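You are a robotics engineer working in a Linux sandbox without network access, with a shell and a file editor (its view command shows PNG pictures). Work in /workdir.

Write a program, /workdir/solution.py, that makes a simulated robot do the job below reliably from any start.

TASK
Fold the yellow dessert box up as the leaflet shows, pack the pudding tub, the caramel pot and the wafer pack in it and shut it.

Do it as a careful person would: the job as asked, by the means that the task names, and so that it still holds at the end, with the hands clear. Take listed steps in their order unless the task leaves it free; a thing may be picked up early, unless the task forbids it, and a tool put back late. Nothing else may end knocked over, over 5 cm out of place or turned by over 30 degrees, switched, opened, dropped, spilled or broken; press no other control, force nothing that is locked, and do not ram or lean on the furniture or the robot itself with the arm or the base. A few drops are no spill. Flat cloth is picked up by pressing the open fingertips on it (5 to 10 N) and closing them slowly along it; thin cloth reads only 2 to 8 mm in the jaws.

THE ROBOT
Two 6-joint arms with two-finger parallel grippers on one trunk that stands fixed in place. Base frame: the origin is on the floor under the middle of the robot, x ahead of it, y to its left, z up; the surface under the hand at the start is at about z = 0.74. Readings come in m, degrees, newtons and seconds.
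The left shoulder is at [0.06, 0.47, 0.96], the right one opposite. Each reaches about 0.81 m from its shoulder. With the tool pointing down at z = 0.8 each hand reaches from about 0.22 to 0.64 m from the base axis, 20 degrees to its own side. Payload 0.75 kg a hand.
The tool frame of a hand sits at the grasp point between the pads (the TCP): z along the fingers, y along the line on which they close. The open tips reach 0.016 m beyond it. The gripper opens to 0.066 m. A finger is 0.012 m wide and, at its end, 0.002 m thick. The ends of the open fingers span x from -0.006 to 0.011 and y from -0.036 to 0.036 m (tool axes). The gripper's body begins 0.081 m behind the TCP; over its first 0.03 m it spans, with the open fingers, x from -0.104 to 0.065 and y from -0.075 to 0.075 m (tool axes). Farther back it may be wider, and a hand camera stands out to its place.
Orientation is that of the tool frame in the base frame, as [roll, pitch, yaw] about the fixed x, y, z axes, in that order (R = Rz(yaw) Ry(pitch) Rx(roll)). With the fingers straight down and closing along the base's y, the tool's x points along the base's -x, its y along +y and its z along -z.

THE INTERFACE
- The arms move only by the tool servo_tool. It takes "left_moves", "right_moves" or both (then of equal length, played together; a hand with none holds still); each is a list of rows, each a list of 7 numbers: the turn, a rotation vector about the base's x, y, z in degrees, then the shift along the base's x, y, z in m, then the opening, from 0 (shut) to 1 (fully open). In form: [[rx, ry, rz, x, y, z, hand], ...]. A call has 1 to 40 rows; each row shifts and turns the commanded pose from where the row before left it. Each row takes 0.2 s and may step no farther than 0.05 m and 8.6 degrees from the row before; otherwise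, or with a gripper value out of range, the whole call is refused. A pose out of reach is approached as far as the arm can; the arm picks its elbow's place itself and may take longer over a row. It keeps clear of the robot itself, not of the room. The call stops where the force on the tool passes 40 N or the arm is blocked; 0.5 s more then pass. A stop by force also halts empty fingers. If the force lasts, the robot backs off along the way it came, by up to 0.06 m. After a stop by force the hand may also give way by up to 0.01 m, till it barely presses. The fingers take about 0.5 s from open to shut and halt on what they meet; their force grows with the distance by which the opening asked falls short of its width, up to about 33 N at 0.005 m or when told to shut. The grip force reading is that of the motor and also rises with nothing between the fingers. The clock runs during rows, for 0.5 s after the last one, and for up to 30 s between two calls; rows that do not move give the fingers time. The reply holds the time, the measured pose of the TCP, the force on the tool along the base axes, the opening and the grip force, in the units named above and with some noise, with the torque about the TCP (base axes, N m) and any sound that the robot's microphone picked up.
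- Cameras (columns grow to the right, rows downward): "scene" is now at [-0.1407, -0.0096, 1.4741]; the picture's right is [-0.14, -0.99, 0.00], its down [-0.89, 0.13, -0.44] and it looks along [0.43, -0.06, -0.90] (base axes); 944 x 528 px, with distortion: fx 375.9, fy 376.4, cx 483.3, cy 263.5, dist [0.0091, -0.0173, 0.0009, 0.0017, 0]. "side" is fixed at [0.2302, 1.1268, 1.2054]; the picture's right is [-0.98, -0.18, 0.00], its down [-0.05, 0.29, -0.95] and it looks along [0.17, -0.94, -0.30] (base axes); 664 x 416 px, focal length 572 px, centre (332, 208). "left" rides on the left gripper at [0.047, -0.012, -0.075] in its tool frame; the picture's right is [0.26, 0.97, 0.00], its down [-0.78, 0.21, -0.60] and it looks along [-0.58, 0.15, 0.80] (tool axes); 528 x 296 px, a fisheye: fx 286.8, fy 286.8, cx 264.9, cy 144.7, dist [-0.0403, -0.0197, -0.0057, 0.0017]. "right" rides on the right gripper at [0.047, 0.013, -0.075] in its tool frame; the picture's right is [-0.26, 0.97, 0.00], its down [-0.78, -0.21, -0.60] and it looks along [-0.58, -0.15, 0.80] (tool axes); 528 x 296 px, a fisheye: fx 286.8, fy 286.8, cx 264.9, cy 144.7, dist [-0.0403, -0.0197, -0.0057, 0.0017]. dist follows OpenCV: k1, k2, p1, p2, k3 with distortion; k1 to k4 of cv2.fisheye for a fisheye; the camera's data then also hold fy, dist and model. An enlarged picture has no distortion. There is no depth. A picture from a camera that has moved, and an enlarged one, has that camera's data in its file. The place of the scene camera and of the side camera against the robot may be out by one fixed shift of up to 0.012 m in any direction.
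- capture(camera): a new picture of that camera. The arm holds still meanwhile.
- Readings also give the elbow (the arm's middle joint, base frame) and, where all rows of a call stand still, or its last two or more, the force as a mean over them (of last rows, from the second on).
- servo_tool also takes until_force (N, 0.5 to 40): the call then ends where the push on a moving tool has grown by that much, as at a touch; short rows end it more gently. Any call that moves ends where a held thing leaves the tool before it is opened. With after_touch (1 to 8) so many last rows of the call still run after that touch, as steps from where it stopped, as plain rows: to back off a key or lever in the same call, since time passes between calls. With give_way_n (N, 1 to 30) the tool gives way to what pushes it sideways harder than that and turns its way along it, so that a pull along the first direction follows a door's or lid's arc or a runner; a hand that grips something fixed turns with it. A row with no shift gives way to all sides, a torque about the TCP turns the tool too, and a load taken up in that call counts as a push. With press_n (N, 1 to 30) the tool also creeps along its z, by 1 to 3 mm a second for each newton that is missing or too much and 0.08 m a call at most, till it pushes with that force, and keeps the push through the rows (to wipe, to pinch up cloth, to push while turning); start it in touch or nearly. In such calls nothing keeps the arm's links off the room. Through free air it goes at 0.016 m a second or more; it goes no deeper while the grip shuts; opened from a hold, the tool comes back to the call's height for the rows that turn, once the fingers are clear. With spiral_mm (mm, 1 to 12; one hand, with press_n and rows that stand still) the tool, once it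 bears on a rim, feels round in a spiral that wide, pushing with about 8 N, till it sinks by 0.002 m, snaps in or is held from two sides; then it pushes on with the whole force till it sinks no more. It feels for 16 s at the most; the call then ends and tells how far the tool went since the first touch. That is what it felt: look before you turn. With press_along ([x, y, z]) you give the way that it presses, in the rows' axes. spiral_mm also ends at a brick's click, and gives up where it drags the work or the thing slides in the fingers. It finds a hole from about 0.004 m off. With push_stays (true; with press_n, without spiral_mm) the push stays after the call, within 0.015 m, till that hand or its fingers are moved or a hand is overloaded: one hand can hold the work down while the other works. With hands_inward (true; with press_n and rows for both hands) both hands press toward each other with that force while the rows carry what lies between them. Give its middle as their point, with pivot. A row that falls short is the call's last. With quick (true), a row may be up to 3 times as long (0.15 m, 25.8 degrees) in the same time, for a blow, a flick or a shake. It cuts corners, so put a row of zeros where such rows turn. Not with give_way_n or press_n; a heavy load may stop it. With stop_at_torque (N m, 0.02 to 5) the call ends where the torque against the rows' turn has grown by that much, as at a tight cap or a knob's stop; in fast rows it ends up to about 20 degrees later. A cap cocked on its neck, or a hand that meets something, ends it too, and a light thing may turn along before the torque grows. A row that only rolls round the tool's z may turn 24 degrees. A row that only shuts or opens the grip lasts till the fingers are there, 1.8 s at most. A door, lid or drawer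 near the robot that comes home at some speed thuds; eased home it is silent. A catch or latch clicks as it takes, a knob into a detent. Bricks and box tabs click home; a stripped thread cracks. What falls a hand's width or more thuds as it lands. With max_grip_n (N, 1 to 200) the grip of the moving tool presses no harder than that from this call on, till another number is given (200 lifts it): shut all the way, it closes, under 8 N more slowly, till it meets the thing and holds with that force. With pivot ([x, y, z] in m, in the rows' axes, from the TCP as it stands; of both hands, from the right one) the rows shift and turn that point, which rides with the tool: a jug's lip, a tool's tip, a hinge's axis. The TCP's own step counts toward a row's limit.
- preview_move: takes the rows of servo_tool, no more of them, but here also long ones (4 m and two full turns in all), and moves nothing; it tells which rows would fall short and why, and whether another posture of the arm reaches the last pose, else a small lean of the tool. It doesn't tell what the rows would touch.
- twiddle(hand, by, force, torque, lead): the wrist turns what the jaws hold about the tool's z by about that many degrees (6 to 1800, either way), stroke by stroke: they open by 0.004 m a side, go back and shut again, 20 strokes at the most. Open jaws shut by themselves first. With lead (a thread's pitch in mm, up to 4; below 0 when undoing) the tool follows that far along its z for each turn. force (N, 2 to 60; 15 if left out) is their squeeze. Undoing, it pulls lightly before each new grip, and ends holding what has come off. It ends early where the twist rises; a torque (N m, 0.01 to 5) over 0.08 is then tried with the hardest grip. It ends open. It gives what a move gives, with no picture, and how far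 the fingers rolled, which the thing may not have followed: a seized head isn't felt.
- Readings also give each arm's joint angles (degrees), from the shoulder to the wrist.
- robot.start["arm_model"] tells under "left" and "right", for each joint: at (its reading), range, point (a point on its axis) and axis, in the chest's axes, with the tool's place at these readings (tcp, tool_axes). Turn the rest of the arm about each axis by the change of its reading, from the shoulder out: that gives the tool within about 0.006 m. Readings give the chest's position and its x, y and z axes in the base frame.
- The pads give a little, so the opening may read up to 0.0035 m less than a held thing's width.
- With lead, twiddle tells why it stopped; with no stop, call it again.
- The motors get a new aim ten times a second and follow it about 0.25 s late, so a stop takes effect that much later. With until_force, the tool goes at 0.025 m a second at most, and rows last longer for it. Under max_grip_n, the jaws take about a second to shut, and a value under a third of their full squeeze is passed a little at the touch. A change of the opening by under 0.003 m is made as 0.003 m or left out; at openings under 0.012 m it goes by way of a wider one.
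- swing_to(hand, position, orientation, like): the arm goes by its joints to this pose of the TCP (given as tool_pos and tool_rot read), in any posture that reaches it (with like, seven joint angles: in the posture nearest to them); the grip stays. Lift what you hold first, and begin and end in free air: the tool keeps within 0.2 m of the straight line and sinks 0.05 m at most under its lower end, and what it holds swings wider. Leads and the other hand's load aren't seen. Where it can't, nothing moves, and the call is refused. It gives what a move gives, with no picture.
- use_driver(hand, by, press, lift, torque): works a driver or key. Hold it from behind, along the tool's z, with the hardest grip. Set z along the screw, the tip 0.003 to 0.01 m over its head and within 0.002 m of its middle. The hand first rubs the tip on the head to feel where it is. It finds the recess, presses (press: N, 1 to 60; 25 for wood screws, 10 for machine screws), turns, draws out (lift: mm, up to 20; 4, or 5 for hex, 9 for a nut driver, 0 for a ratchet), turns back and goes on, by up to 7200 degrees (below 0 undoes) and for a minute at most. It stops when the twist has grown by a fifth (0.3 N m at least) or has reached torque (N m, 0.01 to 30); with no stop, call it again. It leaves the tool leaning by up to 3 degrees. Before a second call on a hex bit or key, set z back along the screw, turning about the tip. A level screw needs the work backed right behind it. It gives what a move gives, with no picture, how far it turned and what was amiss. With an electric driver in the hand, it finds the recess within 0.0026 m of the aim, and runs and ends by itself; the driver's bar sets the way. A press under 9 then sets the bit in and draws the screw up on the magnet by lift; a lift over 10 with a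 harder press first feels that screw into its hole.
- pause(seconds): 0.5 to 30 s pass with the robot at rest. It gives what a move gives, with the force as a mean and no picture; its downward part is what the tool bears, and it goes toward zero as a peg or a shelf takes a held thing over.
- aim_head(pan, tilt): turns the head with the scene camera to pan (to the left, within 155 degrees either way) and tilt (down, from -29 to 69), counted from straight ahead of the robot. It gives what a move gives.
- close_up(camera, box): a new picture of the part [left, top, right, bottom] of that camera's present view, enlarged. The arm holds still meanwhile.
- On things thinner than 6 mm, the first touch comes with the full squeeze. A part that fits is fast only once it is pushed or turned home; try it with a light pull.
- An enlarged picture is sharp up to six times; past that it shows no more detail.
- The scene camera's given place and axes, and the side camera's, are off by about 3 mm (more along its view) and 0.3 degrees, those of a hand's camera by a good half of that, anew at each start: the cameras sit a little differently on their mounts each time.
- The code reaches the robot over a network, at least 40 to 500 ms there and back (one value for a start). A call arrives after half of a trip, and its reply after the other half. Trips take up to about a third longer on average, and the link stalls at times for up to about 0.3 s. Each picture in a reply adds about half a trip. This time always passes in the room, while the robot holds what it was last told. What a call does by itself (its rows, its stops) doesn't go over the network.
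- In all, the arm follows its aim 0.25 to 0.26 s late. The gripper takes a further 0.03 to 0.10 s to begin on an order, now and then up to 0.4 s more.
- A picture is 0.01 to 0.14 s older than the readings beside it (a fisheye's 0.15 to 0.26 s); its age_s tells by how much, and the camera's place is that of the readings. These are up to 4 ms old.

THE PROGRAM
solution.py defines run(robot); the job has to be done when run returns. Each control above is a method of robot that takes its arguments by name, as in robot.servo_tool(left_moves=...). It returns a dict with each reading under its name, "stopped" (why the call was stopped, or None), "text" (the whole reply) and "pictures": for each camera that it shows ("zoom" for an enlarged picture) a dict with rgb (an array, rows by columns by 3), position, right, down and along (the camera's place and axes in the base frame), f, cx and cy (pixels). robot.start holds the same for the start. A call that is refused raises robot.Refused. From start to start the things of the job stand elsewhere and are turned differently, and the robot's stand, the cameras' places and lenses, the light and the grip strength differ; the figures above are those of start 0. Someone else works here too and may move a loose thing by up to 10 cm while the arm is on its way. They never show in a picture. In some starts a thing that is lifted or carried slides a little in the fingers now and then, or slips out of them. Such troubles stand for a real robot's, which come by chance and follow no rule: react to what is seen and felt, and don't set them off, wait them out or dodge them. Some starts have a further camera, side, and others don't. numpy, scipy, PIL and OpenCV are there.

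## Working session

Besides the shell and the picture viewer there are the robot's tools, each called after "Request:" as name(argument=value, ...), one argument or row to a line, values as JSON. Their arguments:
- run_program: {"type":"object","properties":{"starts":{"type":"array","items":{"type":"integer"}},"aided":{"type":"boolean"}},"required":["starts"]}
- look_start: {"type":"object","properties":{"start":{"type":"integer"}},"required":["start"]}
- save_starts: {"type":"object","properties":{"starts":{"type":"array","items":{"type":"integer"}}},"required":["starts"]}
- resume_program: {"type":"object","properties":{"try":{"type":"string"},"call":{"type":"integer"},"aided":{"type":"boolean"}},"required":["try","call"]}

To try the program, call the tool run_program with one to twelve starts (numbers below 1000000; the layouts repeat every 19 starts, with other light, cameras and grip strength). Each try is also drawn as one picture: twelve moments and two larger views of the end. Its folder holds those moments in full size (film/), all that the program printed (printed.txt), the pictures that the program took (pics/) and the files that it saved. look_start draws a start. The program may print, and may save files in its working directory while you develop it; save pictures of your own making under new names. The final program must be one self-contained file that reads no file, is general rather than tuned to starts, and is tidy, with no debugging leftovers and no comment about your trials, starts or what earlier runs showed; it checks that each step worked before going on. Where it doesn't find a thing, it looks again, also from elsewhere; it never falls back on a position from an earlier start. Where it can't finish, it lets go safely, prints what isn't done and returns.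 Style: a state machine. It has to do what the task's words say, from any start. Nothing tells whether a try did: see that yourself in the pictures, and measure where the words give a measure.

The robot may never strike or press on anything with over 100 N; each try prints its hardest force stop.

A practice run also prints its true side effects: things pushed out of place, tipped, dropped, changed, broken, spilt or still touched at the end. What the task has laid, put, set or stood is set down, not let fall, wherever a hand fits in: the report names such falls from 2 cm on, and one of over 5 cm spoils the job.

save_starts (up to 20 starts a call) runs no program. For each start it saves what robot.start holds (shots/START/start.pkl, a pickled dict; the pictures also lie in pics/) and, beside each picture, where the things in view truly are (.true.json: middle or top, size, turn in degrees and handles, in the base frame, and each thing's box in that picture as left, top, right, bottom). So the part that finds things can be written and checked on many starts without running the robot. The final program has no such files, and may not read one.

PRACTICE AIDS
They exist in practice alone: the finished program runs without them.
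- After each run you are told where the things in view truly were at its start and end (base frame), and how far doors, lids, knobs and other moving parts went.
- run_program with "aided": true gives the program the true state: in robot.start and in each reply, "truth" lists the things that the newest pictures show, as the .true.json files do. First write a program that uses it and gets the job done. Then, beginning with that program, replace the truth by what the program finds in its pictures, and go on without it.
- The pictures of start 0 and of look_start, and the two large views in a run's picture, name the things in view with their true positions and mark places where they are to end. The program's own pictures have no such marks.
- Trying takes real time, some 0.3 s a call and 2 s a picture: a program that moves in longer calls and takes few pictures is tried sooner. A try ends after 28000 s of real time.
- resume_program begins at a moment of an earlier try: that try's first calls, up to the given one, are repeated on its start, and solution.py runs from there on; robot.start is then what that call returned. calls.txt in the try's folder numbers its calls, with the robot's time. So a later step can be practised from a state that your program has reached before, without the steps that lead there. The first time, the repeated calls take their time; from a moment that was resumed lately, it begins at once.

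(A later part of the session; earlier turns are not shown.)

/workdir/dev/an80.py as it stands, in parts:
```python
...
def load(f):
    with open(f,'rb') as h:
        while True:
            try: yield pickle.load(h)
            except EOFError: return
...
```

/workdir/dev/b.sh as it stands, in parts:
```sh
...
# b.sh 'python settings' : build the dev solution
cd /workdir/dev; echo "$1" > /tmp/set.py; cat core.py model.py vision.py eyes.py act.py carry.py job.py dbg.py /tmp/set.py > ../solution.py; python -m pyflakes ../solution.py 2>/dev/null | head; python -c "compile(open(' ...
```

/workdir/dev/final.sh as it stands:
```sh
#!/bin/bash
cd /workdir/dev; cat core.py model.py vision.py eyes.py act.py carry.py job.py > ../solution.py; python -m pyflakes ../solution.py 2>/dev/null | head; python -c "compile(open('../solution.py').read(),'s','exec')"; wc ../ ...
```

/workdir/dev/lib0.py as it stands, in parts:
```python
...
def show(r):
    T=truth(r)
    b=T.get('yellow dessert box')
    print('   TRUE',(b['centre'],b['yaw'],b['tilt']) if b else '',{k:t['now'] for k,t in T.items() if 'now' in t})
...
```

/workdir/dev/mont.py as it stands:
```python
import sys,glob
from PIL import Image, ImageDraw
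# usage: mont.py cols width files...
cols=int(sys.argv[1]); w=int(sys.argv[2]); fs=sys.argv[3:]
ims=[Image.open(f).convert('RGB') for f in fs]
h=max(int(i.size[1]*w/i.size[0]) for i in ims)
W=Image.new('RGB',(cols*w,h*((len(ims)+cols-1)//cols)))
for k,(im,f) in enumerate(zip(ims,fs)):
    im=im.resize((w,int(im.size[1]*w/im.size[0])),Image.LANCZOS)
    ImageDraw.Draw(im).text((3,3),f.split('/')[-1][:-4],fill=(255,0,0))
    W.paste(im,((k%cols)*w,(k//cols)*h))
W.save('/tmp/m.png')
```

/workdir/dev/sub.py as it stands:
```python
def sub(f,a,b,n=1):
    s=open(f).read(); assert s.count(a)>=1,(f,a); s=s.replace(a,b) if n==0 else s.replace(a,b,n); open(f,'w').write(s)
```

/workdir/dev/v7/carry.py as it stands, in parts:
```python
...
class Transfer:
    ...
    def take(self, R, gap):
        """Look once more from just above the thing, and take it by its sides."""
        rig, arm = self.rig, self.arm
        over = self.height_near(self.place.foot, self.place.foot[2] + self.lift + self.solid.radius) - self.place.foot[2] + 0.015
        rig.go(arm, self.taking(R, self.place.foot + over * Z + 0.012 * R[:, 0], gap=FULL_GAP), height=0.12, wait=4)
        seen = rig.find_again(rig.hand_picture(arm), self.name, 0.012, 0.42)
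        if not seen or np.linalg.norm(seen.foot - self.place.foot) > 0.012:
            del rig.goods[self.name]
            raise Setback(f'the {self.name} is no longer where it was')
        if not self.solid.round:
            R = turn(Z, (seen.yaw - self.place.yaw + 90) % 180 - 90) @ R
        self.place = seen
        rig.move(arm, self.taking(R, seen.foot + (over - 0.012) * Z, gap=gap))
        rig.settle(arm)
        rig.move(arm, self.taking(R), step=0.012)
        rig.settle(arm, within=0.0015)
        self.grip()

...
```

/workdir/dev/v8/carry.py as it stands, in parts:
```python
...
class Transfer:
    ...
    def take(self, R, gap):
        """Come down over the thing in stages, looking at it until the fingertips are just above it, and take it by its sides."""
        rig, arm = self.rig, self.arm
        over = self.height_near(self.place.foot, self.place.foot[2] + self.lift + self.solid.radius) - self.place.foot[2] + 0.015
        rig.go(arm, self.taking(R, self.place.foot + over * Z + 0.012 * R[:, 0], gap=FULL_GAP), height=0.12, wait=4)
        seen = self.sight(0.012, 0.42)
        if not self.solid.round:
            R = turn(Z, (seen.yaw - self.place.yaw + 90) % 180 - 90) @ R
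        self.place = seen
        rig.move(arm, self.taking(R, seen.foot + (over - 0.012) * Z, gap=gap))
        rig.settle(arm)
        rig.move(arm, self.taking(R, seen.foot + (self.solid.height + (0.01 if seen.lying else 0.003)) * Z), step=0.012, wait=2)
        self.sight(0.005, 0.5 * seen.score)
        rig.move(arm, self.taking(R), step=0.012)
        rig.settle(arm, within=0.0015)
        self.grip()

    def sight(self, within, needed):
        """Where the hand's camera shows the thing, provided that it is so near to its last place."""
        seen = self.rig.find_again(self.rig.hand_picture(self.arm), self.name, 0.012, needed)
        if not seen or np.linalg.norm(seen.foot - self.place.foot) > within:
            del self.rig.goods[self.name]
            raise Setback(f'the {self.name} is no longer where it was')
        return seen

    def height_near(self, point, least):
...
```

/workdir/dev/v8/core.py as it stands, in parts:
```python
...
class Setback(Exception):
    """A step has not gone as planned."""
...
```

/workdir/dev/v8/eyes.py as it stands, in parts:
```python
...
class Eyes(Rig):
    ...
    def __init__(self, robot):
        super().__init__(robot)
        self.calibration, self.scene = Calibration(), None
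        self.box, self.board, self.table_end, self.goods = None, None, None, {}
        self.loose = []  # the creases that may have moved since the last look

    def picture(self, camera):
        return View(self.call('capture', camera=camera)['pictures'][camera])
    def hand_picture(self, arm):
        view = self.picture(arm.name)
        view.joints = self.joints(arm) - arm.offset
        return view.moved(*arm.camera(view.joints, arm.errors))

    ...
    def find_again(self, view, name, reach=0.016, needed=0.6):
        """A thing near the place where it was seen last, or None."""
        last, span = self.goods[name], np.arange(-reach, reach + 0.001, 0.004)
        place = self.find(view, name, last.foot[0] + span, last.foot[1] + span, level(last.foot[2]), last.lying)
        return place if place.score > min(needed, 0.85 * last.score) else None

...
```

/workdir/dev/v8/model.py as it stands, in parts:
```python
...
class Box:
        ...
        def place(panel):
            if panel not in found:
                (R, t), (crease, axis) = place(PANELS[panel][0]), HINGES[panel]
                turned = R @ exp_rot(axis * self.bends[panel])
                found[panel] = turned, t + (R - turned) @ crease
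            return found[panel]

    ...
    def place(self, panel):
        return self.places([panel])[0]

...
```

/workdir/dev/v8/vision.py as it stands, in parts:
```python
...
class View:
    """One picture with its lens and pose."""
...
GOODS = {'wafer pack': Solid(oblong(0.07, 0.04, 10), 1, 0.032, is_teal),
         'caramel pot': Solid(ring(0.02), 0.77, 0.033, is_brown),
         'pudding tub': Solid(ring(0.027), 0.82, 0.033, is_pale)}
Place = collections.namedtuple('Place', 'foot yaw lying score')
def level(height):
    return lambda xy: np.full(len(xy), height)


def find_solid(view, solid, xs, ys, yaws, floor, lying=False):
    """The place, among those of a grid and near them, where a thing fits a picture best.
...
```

```bash
cd /workdir/dev; P=../runs/115_start225/pics; ls $P | grep png | tr '\n' ' '; sed -n 38,62p ../runs/115_start225/calls.txt | tr '\n' ';'; python mont.py 3 600 $(ls $P/*left.png | sed -n 10,13p) $(ls $P/*zoom.png | sed -n 2,3p)
```

```text
000_left.png 000_right.png 000_scene.png 000_side.png 005_scene.png 006_zoom.png 009_left.png 011_left.png 014_left.png 017_left.png 020_left.png 022_left.png 025_left.png 027_left.png 032_right.png 034_right.png 037_right.png 040_right.png 042_right.png 045_right.png 048_right.png 050_right.png 053_scene.png 054_zoom.png 055_zoom.png 058_left.png 065_left.png 069_zoom.png 070_zoom.png 072_left.png 078_left.png 082_zoom.png 083_zoom.png 086_left.png 092_left.png 096_zoom.png 097_zoom.png 100_left.png 105_left.png 109_zoom.png 110_zoom.png 113_left.png 119_left.png 123_zoom.png 124_zoom.png 126_left.png 133_left.png 137_zoom.png 138_zoom.png 140_left.png 147_left.png 150_zoom.png 151_zoom.png 154_left.png 160_left.png 164_zoom.png 165_zoom.png 167_left.png 172_left.png 176_zoom.png 177_zoom.png 179_left.png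 186_left.png 189_zoom.png 190_zoom.png 192_left.png 199_left.png 202_zoom.png 203_zoom.png 206_left.png 212_left.png 215_zoom.png 216_zoom.png 38 97.2 s capture;39 100.2 s servo_tool;40 101.8 s capture;41 103.3 s close_up;42 104.1 s close_up;43 109.3 s servo_tool;44 109.7 s capture;45 111.1 s servo_tool;46 112.4 s servo_tool;47 113.7 s servo_tool;48 114.9 s servo_tool;49 116.9 s servo_tool;50 117.2 s capture;51 119.5 s servo_tool;52 123.1 s servo_tool;53 123.4 s close_up;54 124.3 s close_up;55 129.4 s servo_tool;56 129.7 s capture;57 131.2 s servo_tool;58 132.4 s servo_tool;59 133.6 s servo_tool;60 135.6 s servo_tool;61 136.0 s capture;62 138.2 s servo_tool;
```

View /tmp/m.png

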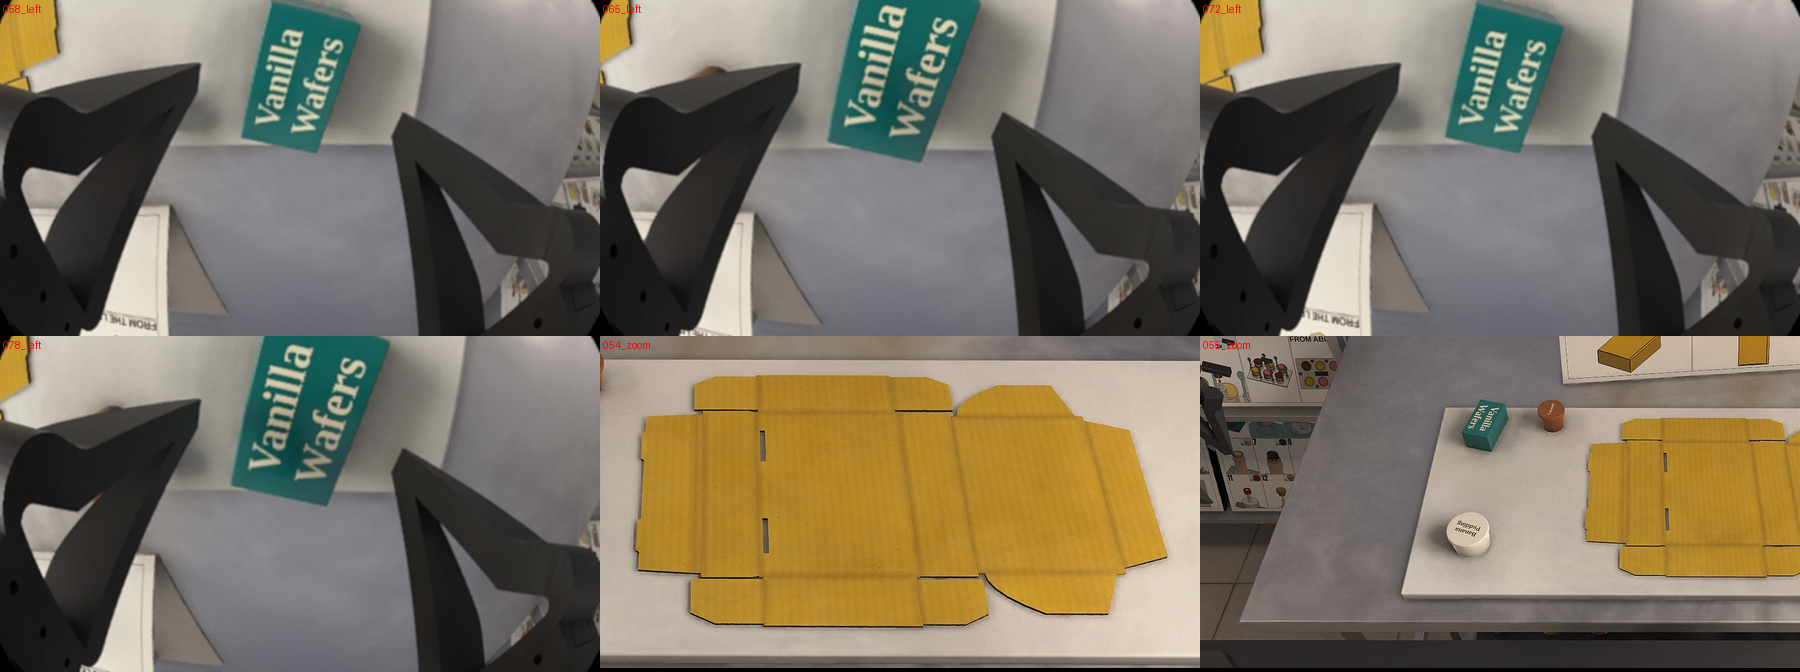

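```bash
cd /workdir/dev; sed -n '/^def edge_field/,/^def [a-df-z]/p;/^def edge_strength/,/^def [a-df-z]/p;/^def climb/,/^class/p' vision.py | head -70; cat ../runs/115_start225/pics/065_left.json; cat > an81.py <<'EOF'
# pairs of hand looks (first, low) from unaided runs, with the nominal camera pose
import sys, json, glob, os, pickle
sys.path.insert(0,'/workdir')
from solution import *
def view(f):
    d=json.load(open(f[:-4]+'.json')); d['rgb']=cv2.imread(f)[...,::-1]; return View(d)
pairs=[]
for run in sorted(glob.glob('/workdir/runs/115_*')):
    fs=sorted(glob.glob(run+'/pics/*.png'))
    for i in range(1,len(fs)-2):
        if fs[i-1].endswith('zoom.png') and fs[i].endswith('left.png') and fs[i+1].endswith('left.png') and fs[i+2].endswith('zoom.png'):
            a,b=view(fs[i]),view(fs[i+1])
            mount=np.array([[0.26,0.97,0],[-0.78,0.21,-0.6],[-0.58,0.15,0.8]]).T
            R=b.R@mount.T; tipp=b.p+R@(np.array([0.0025,0,0.016])-[0.047,-0.0124,-0.0755])
            best=None
            for name,solid in GOODS.items():
                for dz in (-0.012,-0.006,0,0.006,0.012):
                    span=np.arange(-0.016,0.017,0.004); z=tipp[2]-0.009-solid.height-0.003+dz
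                    if dz: continue
                    p=find_solid(a,solid,tipp[0]+span,tipp[1]+span,[0] if solid.round else np.arange(0,180,15),level(z))
                    if best is None or p.score>best[1].score: best=name,p
            pairs.append((run[-3:],fs[i],fs[i+1],best[0],tuple(best[1])))
pickle.dump(pairs,open('pairs81.pkl','wb'))
for run,fa,fb,name,p in pairs:
    p=Place(*p); solid=GOODS[name]; span=np.arange(-0.012,0.013,0.004)
    q=find_solid(view(fb),solid,p.foot[0]+span,p.foot[1]+span,[0] if solid.round else np.arange(0,180,15),level(p.foot[2]))
    print(run,os.path.basename(fb),name[:3],'%.2f %.2f'%(p.score,q.score),np.round((q.foot-p.foot)[:2]*1000,1))
EOF
python an81.py 2>&1 | tail -90
```

```text
def edge_field(view, blur):
    """The strength and the doubled direction of the picture's edges; strong and faint ones count nearly alike."""
    image = cv2.GaussianBlur(np.log(view.rgb + 20), (0, 0), 1.1)
    gx, gy = (cv2.Sobel(image, cv2.CV_32F, *d, scale=1 / 8) for d in ((1, 0), (0, 1)))
    xx, xy, yy = (gx * gx).sum(2), (gx * gy).sum(2), (gy * gy).sum(2)
    strength = np.sqrt(xx + yy) + 1e-6
    field = np.dstack([xx - yy, 2 * xy]) / (strength * (strength + 0.012))[..., None]
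    return cv2.GaussianBlur(field, (0, 0), blur)


def edge_strength(view, field, points, along):
def edge_strength(view, field, points, along):
    """How clearly a picture shows edges that run along these directions through these points."""
    """How clearly a picture shows edges that run along these directions through these points."""
    pixels = view.project(points)
    pixels = view.project(points)
    dx, dy = np.moveaxis(view.project(points + 0.001 * along / np.linalg.norm(along, axis=-1, keepdims=True)) - pixels, -1, 0)
    dx, dy = np.moveaxis(view.project(points + 0.001 * along / np.linalg.norm(along, axis=-1, keepdims=True)) - pixels, -1, 0)
    across = (sample(field, pixels) * np.stack([dy * dy - dx * dx, -2 * dx * dy], -1)).sum(-1) / (dx * dx + dy * dy + 1e-12)
    across = (sample(field, pixels) * np.stack([dy * dy - dx * dx, -2 * dx * dy], -1)).sum(-1) / (dx * dx + dy * dy + 1e-12)
    return across * view.sees(pixels)
    return across * view.sees(pixels)




def climb(score, x, steps):
def climb(score, x, steps):
def climb(score, x, steps):
    """Go on to the best of the neighbouring points for as long as one is better; score takes many points at once."""
    moves = np.array(list(itertools.product((0, -1, 1), repeat=len(x)))) * steps
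    for _ in range(12):
        scores = score(x + moves)
        x = x + moves[scores.argmax()]
        if not scores.argmax():
            break
    return scores.max(), x


def ring(radius):
    a = np.arange(24) * np.pi / 12
    return radius * np.c_[np.cos(a), np.sin(a)]


def oblong(length, width, parts):
    corners = np.array([[1, 1], [-1, 1], [-1, -1], [1, -1]]) * [length / 2, width / 2]
    return np.vstack([np.linspace(a, b, round(parts * np.linalg.norm(b - a) / length), endpoint=False)
                      for a, b in zip(corners, np.roll(corners, -1, 0))])


class Solid:
{"position": [0.5063, 0.2087, 0.893], "right": [0.0192, 0.9964, 0.0832], "down": [0.7778, -0.0671, 0.6248], "along": [0.6281, 0.0528, -0.7764], "f": 286.8, "cx": 264.9, "cy": 144.7, "fy": 286.8, "dist": [-0.0403, -0.0197, -0.0057, 0.0017], "model": "fisheye", "age_s": 0.236}221 063_left.png pud 0.66 0.68 [-0.6  1.4]
221 089_left.png waf 0.73 0.53 [-0.4 -1.4]
221 110_left.png waf 0.74 0.53 [-1. -2.]
221 131_left.png car 0.82 0.86 [ 0.4 -0.6]
221 452_left.png pud 0.78 0.80 [-1. -1.]
221 471_left.png car 0.82 0.79 [ 1.4 -1. ]
221 494_left.png waf 0.86 0.82 [ 0. -3.]
222 064_left.png pud 0.76 0.65 [ 2.6 -2. ]
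222 088_left.png car 0.88 0.91 [ 3.6 -2. ]
222 115_left.png waf 0.81 0.67 [3.4 0.6]
222 452_left.png pud 0.84 0.85 [ 2.  -1.6]
222 473_left.png car 0.75 0.70 [-0.6 -1.6]
222 493_left.png waf 0.89 0.81 [ 4.  -2.4]
223 064_left.png car 0.86 0.86 [0.6 0.6]
223 091_left.png pud 0.80 0.78 [ 1.  -0.4]
223 114_left.png waf 0.90 0.59 [0.  0.2]
223 457_left.png pud 0.79 0.78 [0.  0.4]
223 481_left.png car 0.84 0.82 [0.  0.6]
223 504_left.png waf 0.90 0.84 [0.4 0.6]
224 372_left.png pud 0.82 0.67 [0.  0.4]
224 393_left.png car 0.85 0.84 [-0.6 -0.6]
224 415_left.png waf 0.77 0.63 [-2.  -0.4]
225 065_left.png waf 0.69 0.47 [-5.  -0.6]
225 078_left.png waf 0.82 0.59 [-1.4 -3. ]
225 092_left.png pud 0.59 0.30 [1.  2.4]
225 105_left.png waf 0.65 0.46 [-6.6 -2.4]
225 119_left.png waf 0.75 0.49 [-5. -1.]
225 133_left.png waf 0.81 0.56 [-2.4 -2.6]
225 147_left.png waf 0.74 0.44 [-4.   1.6]
225 160_left.png waf 0.77 0.55 [-2.4 -2.8]
225 172_left.png waf 0.71 0.49 [-4.  -1.8]
225 186_left.png waf 0.68 0.49 [-3.6 -1.4]
225 199_left.png waf 0.77 0.49 [-3.4 -2. ]
225 212_left.png waf 0.72 0.51 [-4.  -1.8]
226 064_left.png waf 0.79 0.46 [ 0.  -0.6]
226 096_left.png car 0.85 0.87 [ 0.6 -0.6]
226 120_left.png pud 0.59 0.44 [ 5.  -3.6]
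226 443_left.png pud 0.82 0.75 [2. 0.]
226 465_left.png car 0.85 0.86 [0.  0.4]
226 487_left.png waf 0.85 0.83 [0.  0.4]
227 063_left.png car 0.77 0.84 [ 0.  -0.4]
227 089_left.png waf 0.74 0.57 [1. 1.]
227 112_left.png pud 0.80 0.80 [0.  0.4]
227 427_left.png pud 0.77 0.71 [ 0.4 -0.6]
227 450_left.png car 0.84 0.85 [ 0.4 -0.6]
227 471_left.png waf 0.94 0.82 [0.6 0.6]
228 063_left.png waf 0.83 0.57 [-0.6 -1. ]
228 399_left.png pud 0.80 0.71 [ 0.  -0.6]
228 421_left.png car 0.77 0.78 [0.6 0. ]
228 440_left.png waf 0.75 0.63 [ 0.6 -3.4]
229 065_left.png car 0.86 0.84 [0.4 0.6]
229 094_left.png pud 0.73 0.73 [1. 0.]
229 119_left.png waf 0.88 0.68 [ 1.4 -0. ]
229 437_left.png pud 0.67 0.62 [ 1.  -0.6]
229 462_left.png car 0.83 0.82 [1.  0.4]
Traceback (most recent call last):
  File "/workdir/dev/an81.py", line 27, in <module>
    print(run,os.path.basename(fb),name[:3],'%.2f %.2f'%(p.score,q.score),np.round((q.foot-p.foot)[:2]*1000,1))
                                                                                    ~~~~~~^~~~~~~
TypeError: unsupported operand type(s) for -: 'NoneType' and 'float'
```

```bash
cd /workdir/dev; cat > /tmp/e.py <<'EOF'
from sub import sub
sub('carry.py', '''        seen = self.sight(0.012, 0.42)
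''', '''        seen = rig.find_again(rig.hand_picture(arm), self.name, 0.012, 0.42)
        if not seen or np.linalg.norm(seen.foot - self.place.foot) > 0.012:
            self.lose()
''')
sub('carry.py', '''        self.sight(0.005, 0.5 * seen.score)
''', '''        self.check_between_fingers()
''')
sub('carry.py', '''    def sight(self, within, needed):
        """Where the hand's camera shows the thing, provided that it is so near to its last place."""
        seen = self.rig.find_again(self.rig.hand_picture(self.arm), self.name, 0.012, needed)
        if not seen or np.linalg.norm(seen.foot - self.place.foot) > within:
            del self.rig.goods[self.name]
            raise Setback(f'the {self.name} is no longer where it was')
        return seen
''', '''    def check_between_fingers(self):
        """From so near, only part of a thing may show. If it is missed and then found unmoved, that is not heeded a second time."""
        rig, arm, foot = self.rig, self.arm, self.place.foot
        seen = rig.find_again(rig.hand_picture(arm), self.name, 0.012, 0.5 * self.place.score)
        between = seen and abs((seen.foot - foot) @ arm.R[:, 1]) < 0.006
        if not between and all(np.linalg.norm(foot - other) > 0.005 for other in rig.missed_at):
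            rig.missed_at.append(foot)
            self.lose()

    def lose(self):
        """Forget the thing's place, so that it is looked for anew."""
        del self.rig.goods[self.name]
        raise Setback(f'the {self.name} is no longer where it was')
''')
sub('eyes.py', '''        self.loose = []  # the creases that may have moved since the last look
''', '''        self.loose = []  # the creases that may have moved since the last look
        self.missed_at = []  # the places where a thing was missed just before it was to be taken
''')
EOF
PYTHONPATH=. python /tmp/e.py; ./b.sh "STOP='overhang'"
```

```text
(no output)
```

Request:
run_program(
  starts=[225,226,222],
  aided=true,
)

```text
start 225: the program ran to its end; ended at 226 s after 107 calls; force stops 0; side effects: none; picture: runs/116_start225/film.png
truly, at the start (base frame, m): yellow dessert box middle [0.441, -0.11, 0.757], turned 180.0 degrees; pudding tub middle [0.354, 0.209, 0.772], turned 73.0 degrees; yellow dessert box inside top [0.441, -0.112, 0.759], turned 180.0 degrees; caramel pot middle [0.569, 0.117, 0.772], turned -13.0 degrees; wafer pack middle [0.552, 0.214, 0.772], turned 165.0 degrees; yellow dessert box right side middle [0.325, -0.109, 0.757], turned to 0.0 degrees (shut 90.0, open 0.0); yellow dessert box right front ear middle [0.326, -0.017, 0.757], turned to -0.0 degrees (shut 90.0, open 0.0); yellow dessert box right back ear middle [0.325, -0.2, 0.757], turned to 0.0 degrees (shut 90.0, open 0.0); white prep board middle [0.441, -0.112, 0.748], turned -90.0 degrees; yellow dessert box front wall middle [0.441, -0.019, 0.757], turned to -0.0 degrees (shut 90.0, open 0.0); yellow dessert box wall top middle [0.441, 0.008, 0.757], turned to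 -0.0 degrees (shut 90.0, open 0.0); yellow dessert box back wall middle [0.441, -0.201, 0.757], turned to -0.0 degrees (shut 90.0, open 0.0); yellow dessert box inner wall middle [0.442, 0.035, 0.757], turned to 0.0 degrees (shut 90.0, open 0.0); yellow dessert box right lid wing middle [0.335, -0.289, 0.757], turned to 0.0 degrees (shut 90.0, open 0.0); yellow dessert box left side middle [0.557, -0.11, 0.757], turned to 0.0 degrees (shut 90.0, open 0.0); yellow dessert box lid middle [0.44, -0.286, 0.757], turned to 0.0 degrees (shut 90.0, open 0.0)
truly, at the end (base frame, m): yellow dessert box middle [0.441, -0.11, 0.757], turned 180.0 degrees; pudding tub middle [0.358, 0.231, 0.772], turned 73.0 degrees; yellow dessert box inside top [0.441, -0.112, 0.759], turned 180.0 degrees; caramel pot middle [0.449, 0.221, 0.772], turned -13.0 degrees; wafer pack middle [0.545, 0.242, 0.772], turned 166.0 degrees; yellow dessert box lid flap middle [0.44, -0.367, 0.757], turned to 0.0 degrees (shut 90.0, open 0.0); yellow dessert box right lid wing middle [0.335, -0.289, 0.757], turned to 0.0 degrees (shut 90.0, open 0.0); yellow dessert box lid middle [0.44, -0.286, 0.757], turned to -0.0 degrees (shut 90.0, open 0.0); yellow dessert box right back ear middle [0.325, -0.2, 0.757], turned to 0.0 degrees (shut 90.0, open 0.0); yellow dessert box back wall middle [0.441, -0.201, 0.757], turned to 0.0 degrees (shut 90.0, open 0.0); yellow dessert box left lid wing middle [0.545, -0.289, 0.757], turned to 0.0 degrees (shut 90.0, open 0.0); yellow dessert box right side middle [0.325, -0.109, 0.757], turned to 0.0 degrees (shut 90.0, open 0.0); yellow dessert box left back ear middle [0.556, -0.201, 0.757], turned to 0.0 degrees (shut 90.0, open 0.0); white prep board middle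 [0.441, -0.112, 0.748], turned -90.0 degrees
truly, parts that move: yellow dessert box right side turns from 90 (shut) to 0 (open) degrees: 0 at the start, 0 to 0 on the way, 0 at the end; yellow dessert box right front ear turns from 90 (shut) to 0 (open) degrees: -0 at the start, -0 to -0 on the way, 0 at the end; yellow dessert box right back ear turns from 90 (shut) to 0 (open) degrees: 0 at the start, 0 to 0 on the way, 0 at the end; yellow dessert box front wall turns from 90 (shut) to 0 (open) degrees: -0 at the start, -0 to -0 on the way, 0 at the end; yellow dessert box wall top turns from 90 (shut) to 0 (open) degrees: -0 at the start, -0 to -0 on the way, 0 at the end; yellow dessert box back wall turns from 90 (shut) to 0 (open) degrees: -0 at the start, -0 to -0 on the way, 0 at the end; yellow dessert box inner wall turns from 90 (shut) to 0 (open) degrees: 0 at the start, 0 to 0 on the way, 0 at the end; yellow dessert box right lid wing turns from 90 (shut) to 0 (open) degrees: 0 at the start, 0 to 0 on the way, 0 at the end
The box is folded, packed and shut.
done 107 {'clear space': 3}

start 226: the program ran to its end; ended at 210 s after 111 calls; force stops 0; side effects: none; picture: runs/116_start226/film.png
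truly, at the start (base frame, m): yellow dessert box middle [0.442, -0.246, 0.757], turned 179.0 degrees; pudding tub middle [0.315, -0.075, 0.772], turned 85.0 degrees; yellow dessert box inside top [0.442, -0.248, 0.759], turned 179.0 degrees; caramel pot middle [0.389, 0.128, 0.772], turned 145.0 degrees; wafer pack middle [0.468, 0.138, 0.772], turned -125.0 degrees; yellow dessert box right side middle [0.326, -0.245, 0.757], turned to 0.0 degrees (shut 90.0, open 0.0); yellow dessert box right back ear middle [0.326, -0.335, 0.757], turned to 0.0 degrees (shut 90.0, open 0.0); yellow dessert box inner wall middle [0.444, -0.101, 0.757], turned to 0.0 degrees (shut 90.0, open 0.0); yellow dessert box right front ear middle [0.328, -0.152, 0.757], turned to -0.0 degrees (shut 90.0, open 0.0); yellow dessert box wall top middle [0.443, -0.128, 0.757], turned to -0.0 degrees (shut 90.0, open 0.0); white prep board middle [0.442, -0.248, 0.748], turned -91.0 degrees; yellow dessert box back wall middle [0.441, -0.337, 0.757], turned to -0.0 degrees (shut 90.0, open 0.0); yellow dessert box front wall middle [0.443, -0.155, 0.757], turned to -0.0 degrees (shut 90.0, open 0.0); yellow dessert box right lid wing middle [0.335, -0.424, 0.757], turned to 0.0 degrees (shut 90.0, open 0.0); yellow dessert box lid middle [0.44, -0.423, 0.757], turned to 0.0 degrees (shut 90.0, open 0.0); yellow dessert box left side middle [0.558, -0.248, 0.757], turned to 0.0 degrees (shut 90.0, open 0.0)
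truly, at the end (base frame, m): yellow dessert box middle [0.442, -0.246, 0.757], turned 179.0 degrees; pudding tub middle [0.306, 0.293, 0.756], turned 55.0 degrees; yellow dessert box inside top [0.442, -0.248, 0.759], turned 179.0 degrees; caramel pot middle [0.349, 0.217, 0.756], turned 147.0 degrees; wafer pack middle [0.465, 0.239, 0.756], turned -126.0 degrees; yellow dessert box right lid wing middle [0.335, -0.424, 0.757], turned to 0.0 degrees (shut 90.0, open 0.0); yellow dessert box right back ear middle [0.326, -0.335, 0.757], turned to 0.0 degrees (shut 90.0, open 0.0); yellow dessert box lid middle [0.44, -0.423, 0.757], turned to -0.0 degrees (shut 90.0, open 0.0); yellow dessert box lid flap middle [0.439, -0.503, 0.757], turned to 0.0 degrees (shut 90.0, open 0.0); yellow dessert box back wall middle [0.441, -0.337, 0.757], turned to 0.0 degrees (shut 90.0, open 0.0); yellow dessert box right side middle [0.326, -0.245, 0.757], turned to 0.0 degrees (shut 90.0, open 0.0); yellow dessert box left lid wing middle [0.545, -0.427, 0.757], turned to 0.0 degrees (shut 90.0, open 0.0); white prep board middle [0.442, -0.248, 0.748], turned -91.0 degrees; yellow dessert box left back ear middle [0.556, -0.338, 0.757], turned to 0.0 degrees (shut 90.0, open 0.0); yellow dessert box right front ear middle [0.328, -0.152, 0.757], turned to 0.0 degrees (shut 90.0, open 0.0); yellow dessert box left side middle [0.558, -0.248, 0.757], turned to 0.0 degrees (shut 90.0, open 0.0)
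truly, parts that move: yellow dessert box right side turns from 90 (shut) to 0 (open) degrees: 0 at the start, 0 to 0 on the way, 0 at the end; yellow dessert box right back ear turns from 90 (shut) to 0 (open) degrees: 0 at the start, 0 to 0 on the way, 0 at the end; yellow dessert box inner wall turns from 90 (shut) to 0 (open) degrees: 0 at the start, 0 to 0 on the way, 0 at the end; yellow dessert box right front ear turns from 90 (shut) to 0 (open) degrees: -0 at the start, -0 to -0 on the way, 0 at the end; yellow dessert box wall top turns from 90 (shut) to 0 (open) degrees: -0 at the start, -0 to -0 on the way, 0 at the end; yellow dessert box back wall turns from 90 (shut) to 0 (open) degrees: -0 at the start, -0 to -0 on the way, 0 at the end; yellow dessert box front wall turns from 90 (shut) to 0 (open) degrees: -0 at the start, -0 to -0 on the way, 0 at the end; yellow dessert box right lid wing turns from 90 (shut) to 0 (open) degrees: 0 at the start, 0 to 0 on the way, 0 at the end
clear_space: the caramel pot is no longer where it was
The box is folded, packed and shut.
done 111 {'clear space': 4}

start 222: the program ran to its end; ended at 200 s after 104 calls; force stops 0; side effects: none; picture: runs/116_start222/film.png
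truly, at the start (base frame, m): yellow dessert box middle [0.45, -0.278, 0.757], turned 180.0 degrees; pudding tub middle [0.402, 0.113, 0.772], turned -178.0 degrees; yellow dessert box inside top [0.45, -0.28, 0.759], turned 180.0 degrees; caramel pot middle [0.507, 0.073, 0.772], turned -94.0 degrees; wafer pack middle [0.548, 0.0, 0.772], turned -50.0 degrees; yellow dessert box right side middle [0.334, -0.278, 0.757], turned to 0.0 degrees (shut 90.0, open 0.0); yellow dessert box front wall middle [0.45, -0.188, 0.757], turned to -0.0 degrees (shut 90.0, open 0.0); white prep board middle [0.45, -0.28, 0.748], turned -90.0 degrees; yellow dessert box right front ear middle [0.334, -0.186, 0.757], turned to -0.0 degrees (shut 90.0, open 0.0); yellow dessert box wall top middle [0.45, -0.16, 0.757], turned to -0.0 degrees (shut 90.0, open 0.0); yellow dessert box back wall middle [0.45, -0.369, 0.757], turned to -0.0 degrees (shut 90.0, open 0.0); yellow dessert box right back ear middle [0.335, -0.369, 0.757], turned to 0.0 degrees (shut 90.0, open 0.0); yellow dessert box inner wall middle [0.45, -0.133, 0.757], turned to 0.0 degrees (shut 90.0, open 0.0); yellow dessert box left side middle [0.566, -0.278, 0.757], turned to 0.0 degrees (shut 90.0, open 0.0); yellow dessert box left front ear middle [0.566, -0.186, 0.757], turned to -0.0 degrees (shut 90.0, open 0.0); yellow dessert box left back ear middle [0.565, -0.369, 0.757], turned to 0.0 degrees (shut 90.0, open 0.0)
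truly, at the end (base frame, m): yellow dessert box middle [0.45, -0.278, 0.757], turned -180.0 degrees; pudding tub middle [0.392, 0.227, 0.756], turned -178.0 degrees; yellow dessert box inside top [0.45, -0.28, 0.759], turned -180.0 degrees; caramel pot middle [0.503, 0.218, 0.756], turned -94.0 degrees; wafer pack middle [0.554, 0.278, 0.756], turned -51.0 degrees; yellow dessert box right lid wing middle [0.345, -0.457, 0.757], turned to 0.0 degrees (shut 90.0, open 0.0); yellow dessert box right back ear middle [0.335, -0.369, 0.757], turned to 0.0 degrees (shut 90.0, open 0.0); yellow dessert box lid middle [0.45, -0.455, 0.757], turned to 0.0 degrees (shut 90.0, open 0.0); yellow dessert box back wall middle [0.45, -0.369, 0.757], turned to 0.0 degrees (shut 90.0, open 0.0); yellow dessert box lid flap middle [0.45, -0.536, 0.757], turned to 0.0 degrees (shut 90.0, open 0.0); yellow dessert box right side middle [0.334, -0.278, 0.757], turned to 0.0 degrees (shut 90.0, open 0.0); white prep board middle [0.45, -0.28, 0.748], turned -90.0 degrees; yellow dessert box left lid wing middle [0.555, -0.457, 0.757], turned to 0.0 degrees (shut 90.0, open 0.0); yellow dessert box left back ear middle [0.565, -0.369, 0.757], turned to 0.0 degrees (shut 90.0, open 0.0); yellow dessert box right front ear middle [0.334, -0.186, 0.757], turned to 0.0 degrees (shut 90.0, open 0.0); yellow dessert box front wall middle [0.45, -0.188, 0.757], turned to 0.0 degrees (shut 90.0, open 0.0)
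truly, parts that move: yellow dessert box right side turns from 90 (shut) to 0 (open) degrees: 0 at the start, 0 to 0 on the way, 0 at the end; yellow dessert box front wall turns from 90 (shut) to 0 (open) degrees: -0 at the start, -0 to -0 on the way, 0 at the end; yellow dessert box right front ear turns from 90 (shut) to 0 (open) degrees: -0 at the start, -0 to -0 on the way, 0 at the end; yellow dessert box wall top turns from 90 (shut) to 0 (open) degrees: -0 at the start, -0 to -0 on the way, 0 at the end; yellow dessert box back wall turns from 90 (shut) to 0 (open) degrees: -0 at the start, -0 to -0 on the way, 0 at the end; yellow dessert box right back ear turns from 90 (shut) to 0 (open) degrees: 0 at the start, 0 to 0 on the way, 0 at the end; yellow dessert box inner wall turns from 90 (shut) to 0 (open) degrees: 0 at the start, 0 to 0 on the way, 0 at the end; yellow dessert box left side turns from 90 (shut) to 0 (open) degrees: 0 at the start, 0 to 0 on the way, 0 at the end
The box is folded, packed and shut.
done 104 {'clear space': 3}
```

```bash
cd /workdir/dev; for s in 225 226 222; do echo -- $s; grep "hand:" ../runs/116_start$s/log.txt; done
cat > an80.py <<'EOF'
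import sys, pickle, glob
sys.path.insert(0,'/workdir')
from solution import *
rng=np.random.default_rng(0)
def load(f):
    with open(f,'rb') as h:
        while True:
            try: yield pickle.load(h)
            except EOFError: return
def find(view,name,last):
    span=np.arange(-0.012,0.013,0.004); solid=GOODS[name]
    return find_solid(view,solid,last.foot[0]+span,last.foot[1]+span,[0] if solid.round else np.arange(0,180,15),level(last.foot[2]))
acc=collections.Counter(); tot=collections.Counter(); mount=np.array([[0.26,0.97,0],[-0.78,0.21,-0.6],[-0.58,0.15,0.8]]).T
for f in sorted(glob.glob('/workdir/runs/11[46]_*/looks.pkl')):
    H=[d for d in load(f) if d[0]=='hand']
    for a,b in zip(H,H[1:]):
        if a[2]!=b[2] or b[1]-a[1]>8: continue
        V=[]
        for d in a,b:
            v=View.__new__(View); v.__dict__.update(d[3]); v.rgb=np.float32(cv2.imdecode(d[3]['rgb'],1)); V.append(v)
        name=a[2]; seen=find(V[0],name,Place(*a[4])); y=(V[1].R@mount.T)[:,1]
        if seen.score<0.42: continue
        p=find(V[1],name,seen)
        if p.foot is not None: print(f[-13:-10],name[:3],'ratio %.2f across %.1f all %.1f'%(p.score/seen.score,1000*(p.foot-seen.foot)@y,1000*np.linalg.norm(p.foot-seen.foot)))
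        for r in (0.012,0.02,0.03,0.04,0.06):
            for k in range(8):
                t=rng.uniform(0,6.3); d=r*np.array([np.cos(t),np.sin(t),0]); exp=seen._replace(foot=seen.foot+d)
                if abs(d@y)<0.008: continue
                p=find(V[1],name,exp); ok=p.score>min(0.5*seen.score,0.85) and abs((p.foot-exp.foot)@y)<0.006
                acc[name,r]+=ok; tot[name,r]+=1
for k in sorted(tot): print(k,acc[k],'of',tot[k])
EOF
./final.sh; python an80.py 2>&1 | tail -50
```

```text
-- 225
     hand: waf(0.555,0.212) s0.70 d[2. 0.] moved[0.4 0. ]
     hand: waf(0.547,0.215) s0.51 d[-6.4  2.4] moved[-8.   2.4]
     hand: pud(0.357,0.207) s0.76 d[ 1.6 -0.6] moved[ 1.  -0.6]
     hand: pud(0.357,0.207) s0.81 d[ 1.2 -0.6] moved[ 0.6 -0.6]
     hand: car(0.571,0.115) s0.95 d[ 0.4 -0.8] moved[ 0.6 -0.4]
     hand: car(0.572,0.115) s0.95 d[1.2 0. ] moved[1.4 0.4]
-- 226
     hand: waf(0.470,0.140) s0.87 d[-0.6  0.3] moved[ 0.2 -0.6]
     hand: waf(0.469,0.139) s0.62 d[-0.8 -0.5] moved[ 0.  -1.4]
     hand: None
     hand: car(0.350,0.063) s0.82 d[-0.8  0.1] moved[ 0.  -0.6]
     hand: car(0.350,0.063) s0.83 d[-0.8 -0.3] moved[ 0. -1.]
     hand: pud(0.317,-0.074) s0.77 d[-0.4 -1.1] moved[ 0.4 -1. ]
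     hand: pud(0.317,-0.074) s0.71 d[-0.2 -0.7] moved[ 0.6 -0.6]
-- 222
     hand: pud(0.408,0.111) s0.83 d[ 4. -1.] moved[ 3. -2.]
     hand: pud(0.406,0.111) s0.83 d[ 2.6 -0.6] moved[ 1.6 -1.6]
     hand: car(0.511,0.072) s0.93 d[2.4 0.4] moved[ 1.  -0.4]
     hand: car(0.512,0.072) s0.95 d[3.  0.2] moved[ 1.6 -0.6]
     hand: waf(0.553,-0.001) s0.94 d[ 2.8 -0.2] moved[ 1.4 -1. ]
     hand: waf(0.552,-0.001) s0.95 d[ 2.4 -0.2] moved[ 1. -1.]
  2010  12942 101470 ../solution.py
207 waf ratio 0.73 across -0.2 all 0.4
207 car ratio 0.99 across 0.0 all 0.0
207 pud ratio 0.93 across 0.1 all 0.4
209 waf ratio 0.77 across -0.1 all 1.1
211 waf ratio 0.78 across -0.5 all 1.0
211 pud ratio 1.05 across 0.0 all 0.0
211 car ratio 0.99 across 0.0 all 0.0
219 waf ratio 0.86 across 0.0 all 0.0
219 car ratio 0.97 across -0.7 all 0.7
219 pud ratio 0.96 across 0.3 all 0.4
t29 waf ratio 0.75 across 0.3 all 0.4
t29 car ratio 0.99 across 0.6 all 0.6
t29 pud ratio 0.93 across -0.0 all 1.0
t64 waf ratio 0.73 across 0.1 all 0.6
t64 pud ratio 1.13 across -0.6 all 1.2
t64 car ratio 0.83 across 1.0 all 1.4
222 pud ratio 1.00 across -1.4 all 1.5
222 car ratio 1.02 across -0.5 all 0.6
222 waf ratio 1.01 across 0.5 all 0.6
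225 waf ratio 0.73 across 0.1 all 8.7
225 pud ratio 1.06 across -0.4 all 0.4
225 car ratio 1.00 across -0.7 all 0.8
226 waf ratio 0.71 across -0.1 all 0.9
226 car ratio 1.01 across 0.0 all 0.4
226 pud ratio 0.91 across 0.5 all 0.6
('caramel pot', 0.012) 0 of 37
('caramel pot', 0.02) 0 of 42
('caramel pot', 0.03) 0 of 52
('caramel pot', 0.04) 0 of 59
('caramel pot', 0.06) 0 of 63
('pudding tub', 0.012) 0 of 35
('pudding tub', 0.02) 0 of 53
('pudding tub', 0.03) 0 of 56
('pudding tub', 0.04) 0 of 53
('pudding tub', 0.06) 0 of 59
('wafer pack', 0.012) 0 of 32
('wafer pack', 0.02) 0 of 56
('wafer pack', 0.03) 1 of 60
('wafer pack', 0.04) 0 of 62
('wafer pack', 0.06) 0 of 66
```

```bash
cd /workdir/dev; ./b.sh "pass"; N=22 PH=45 ./dry.sh "13 6" 2>&1 | grep -v HIT; ./final.sh; python unused.py; cp ../solution.py final_v9.txt; mkdir -p v9; cp core.py model.py vision.py eyes.py act.py carry.py job.py v9/; md5sum ../solution.py; awk 'length>140' ../solution.py | wc -l
```

```text
-- 13
The box is folded, packed and shut.
done 467 {'clear space': 3, 'seat the tabs': 2, 'fold wing -1': 2, 'fold wing 1': 2}
-- 6
The box is folded, packed and shut.
done 418 {'seat the tabs': 2, 'fold wing -1': 2, 'fold wing 1': 2}
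  2010  12942 101470 ../solution.py
undefined set()
9c9080f90063946a25296932bb5abb76  ../solution.py
0
```

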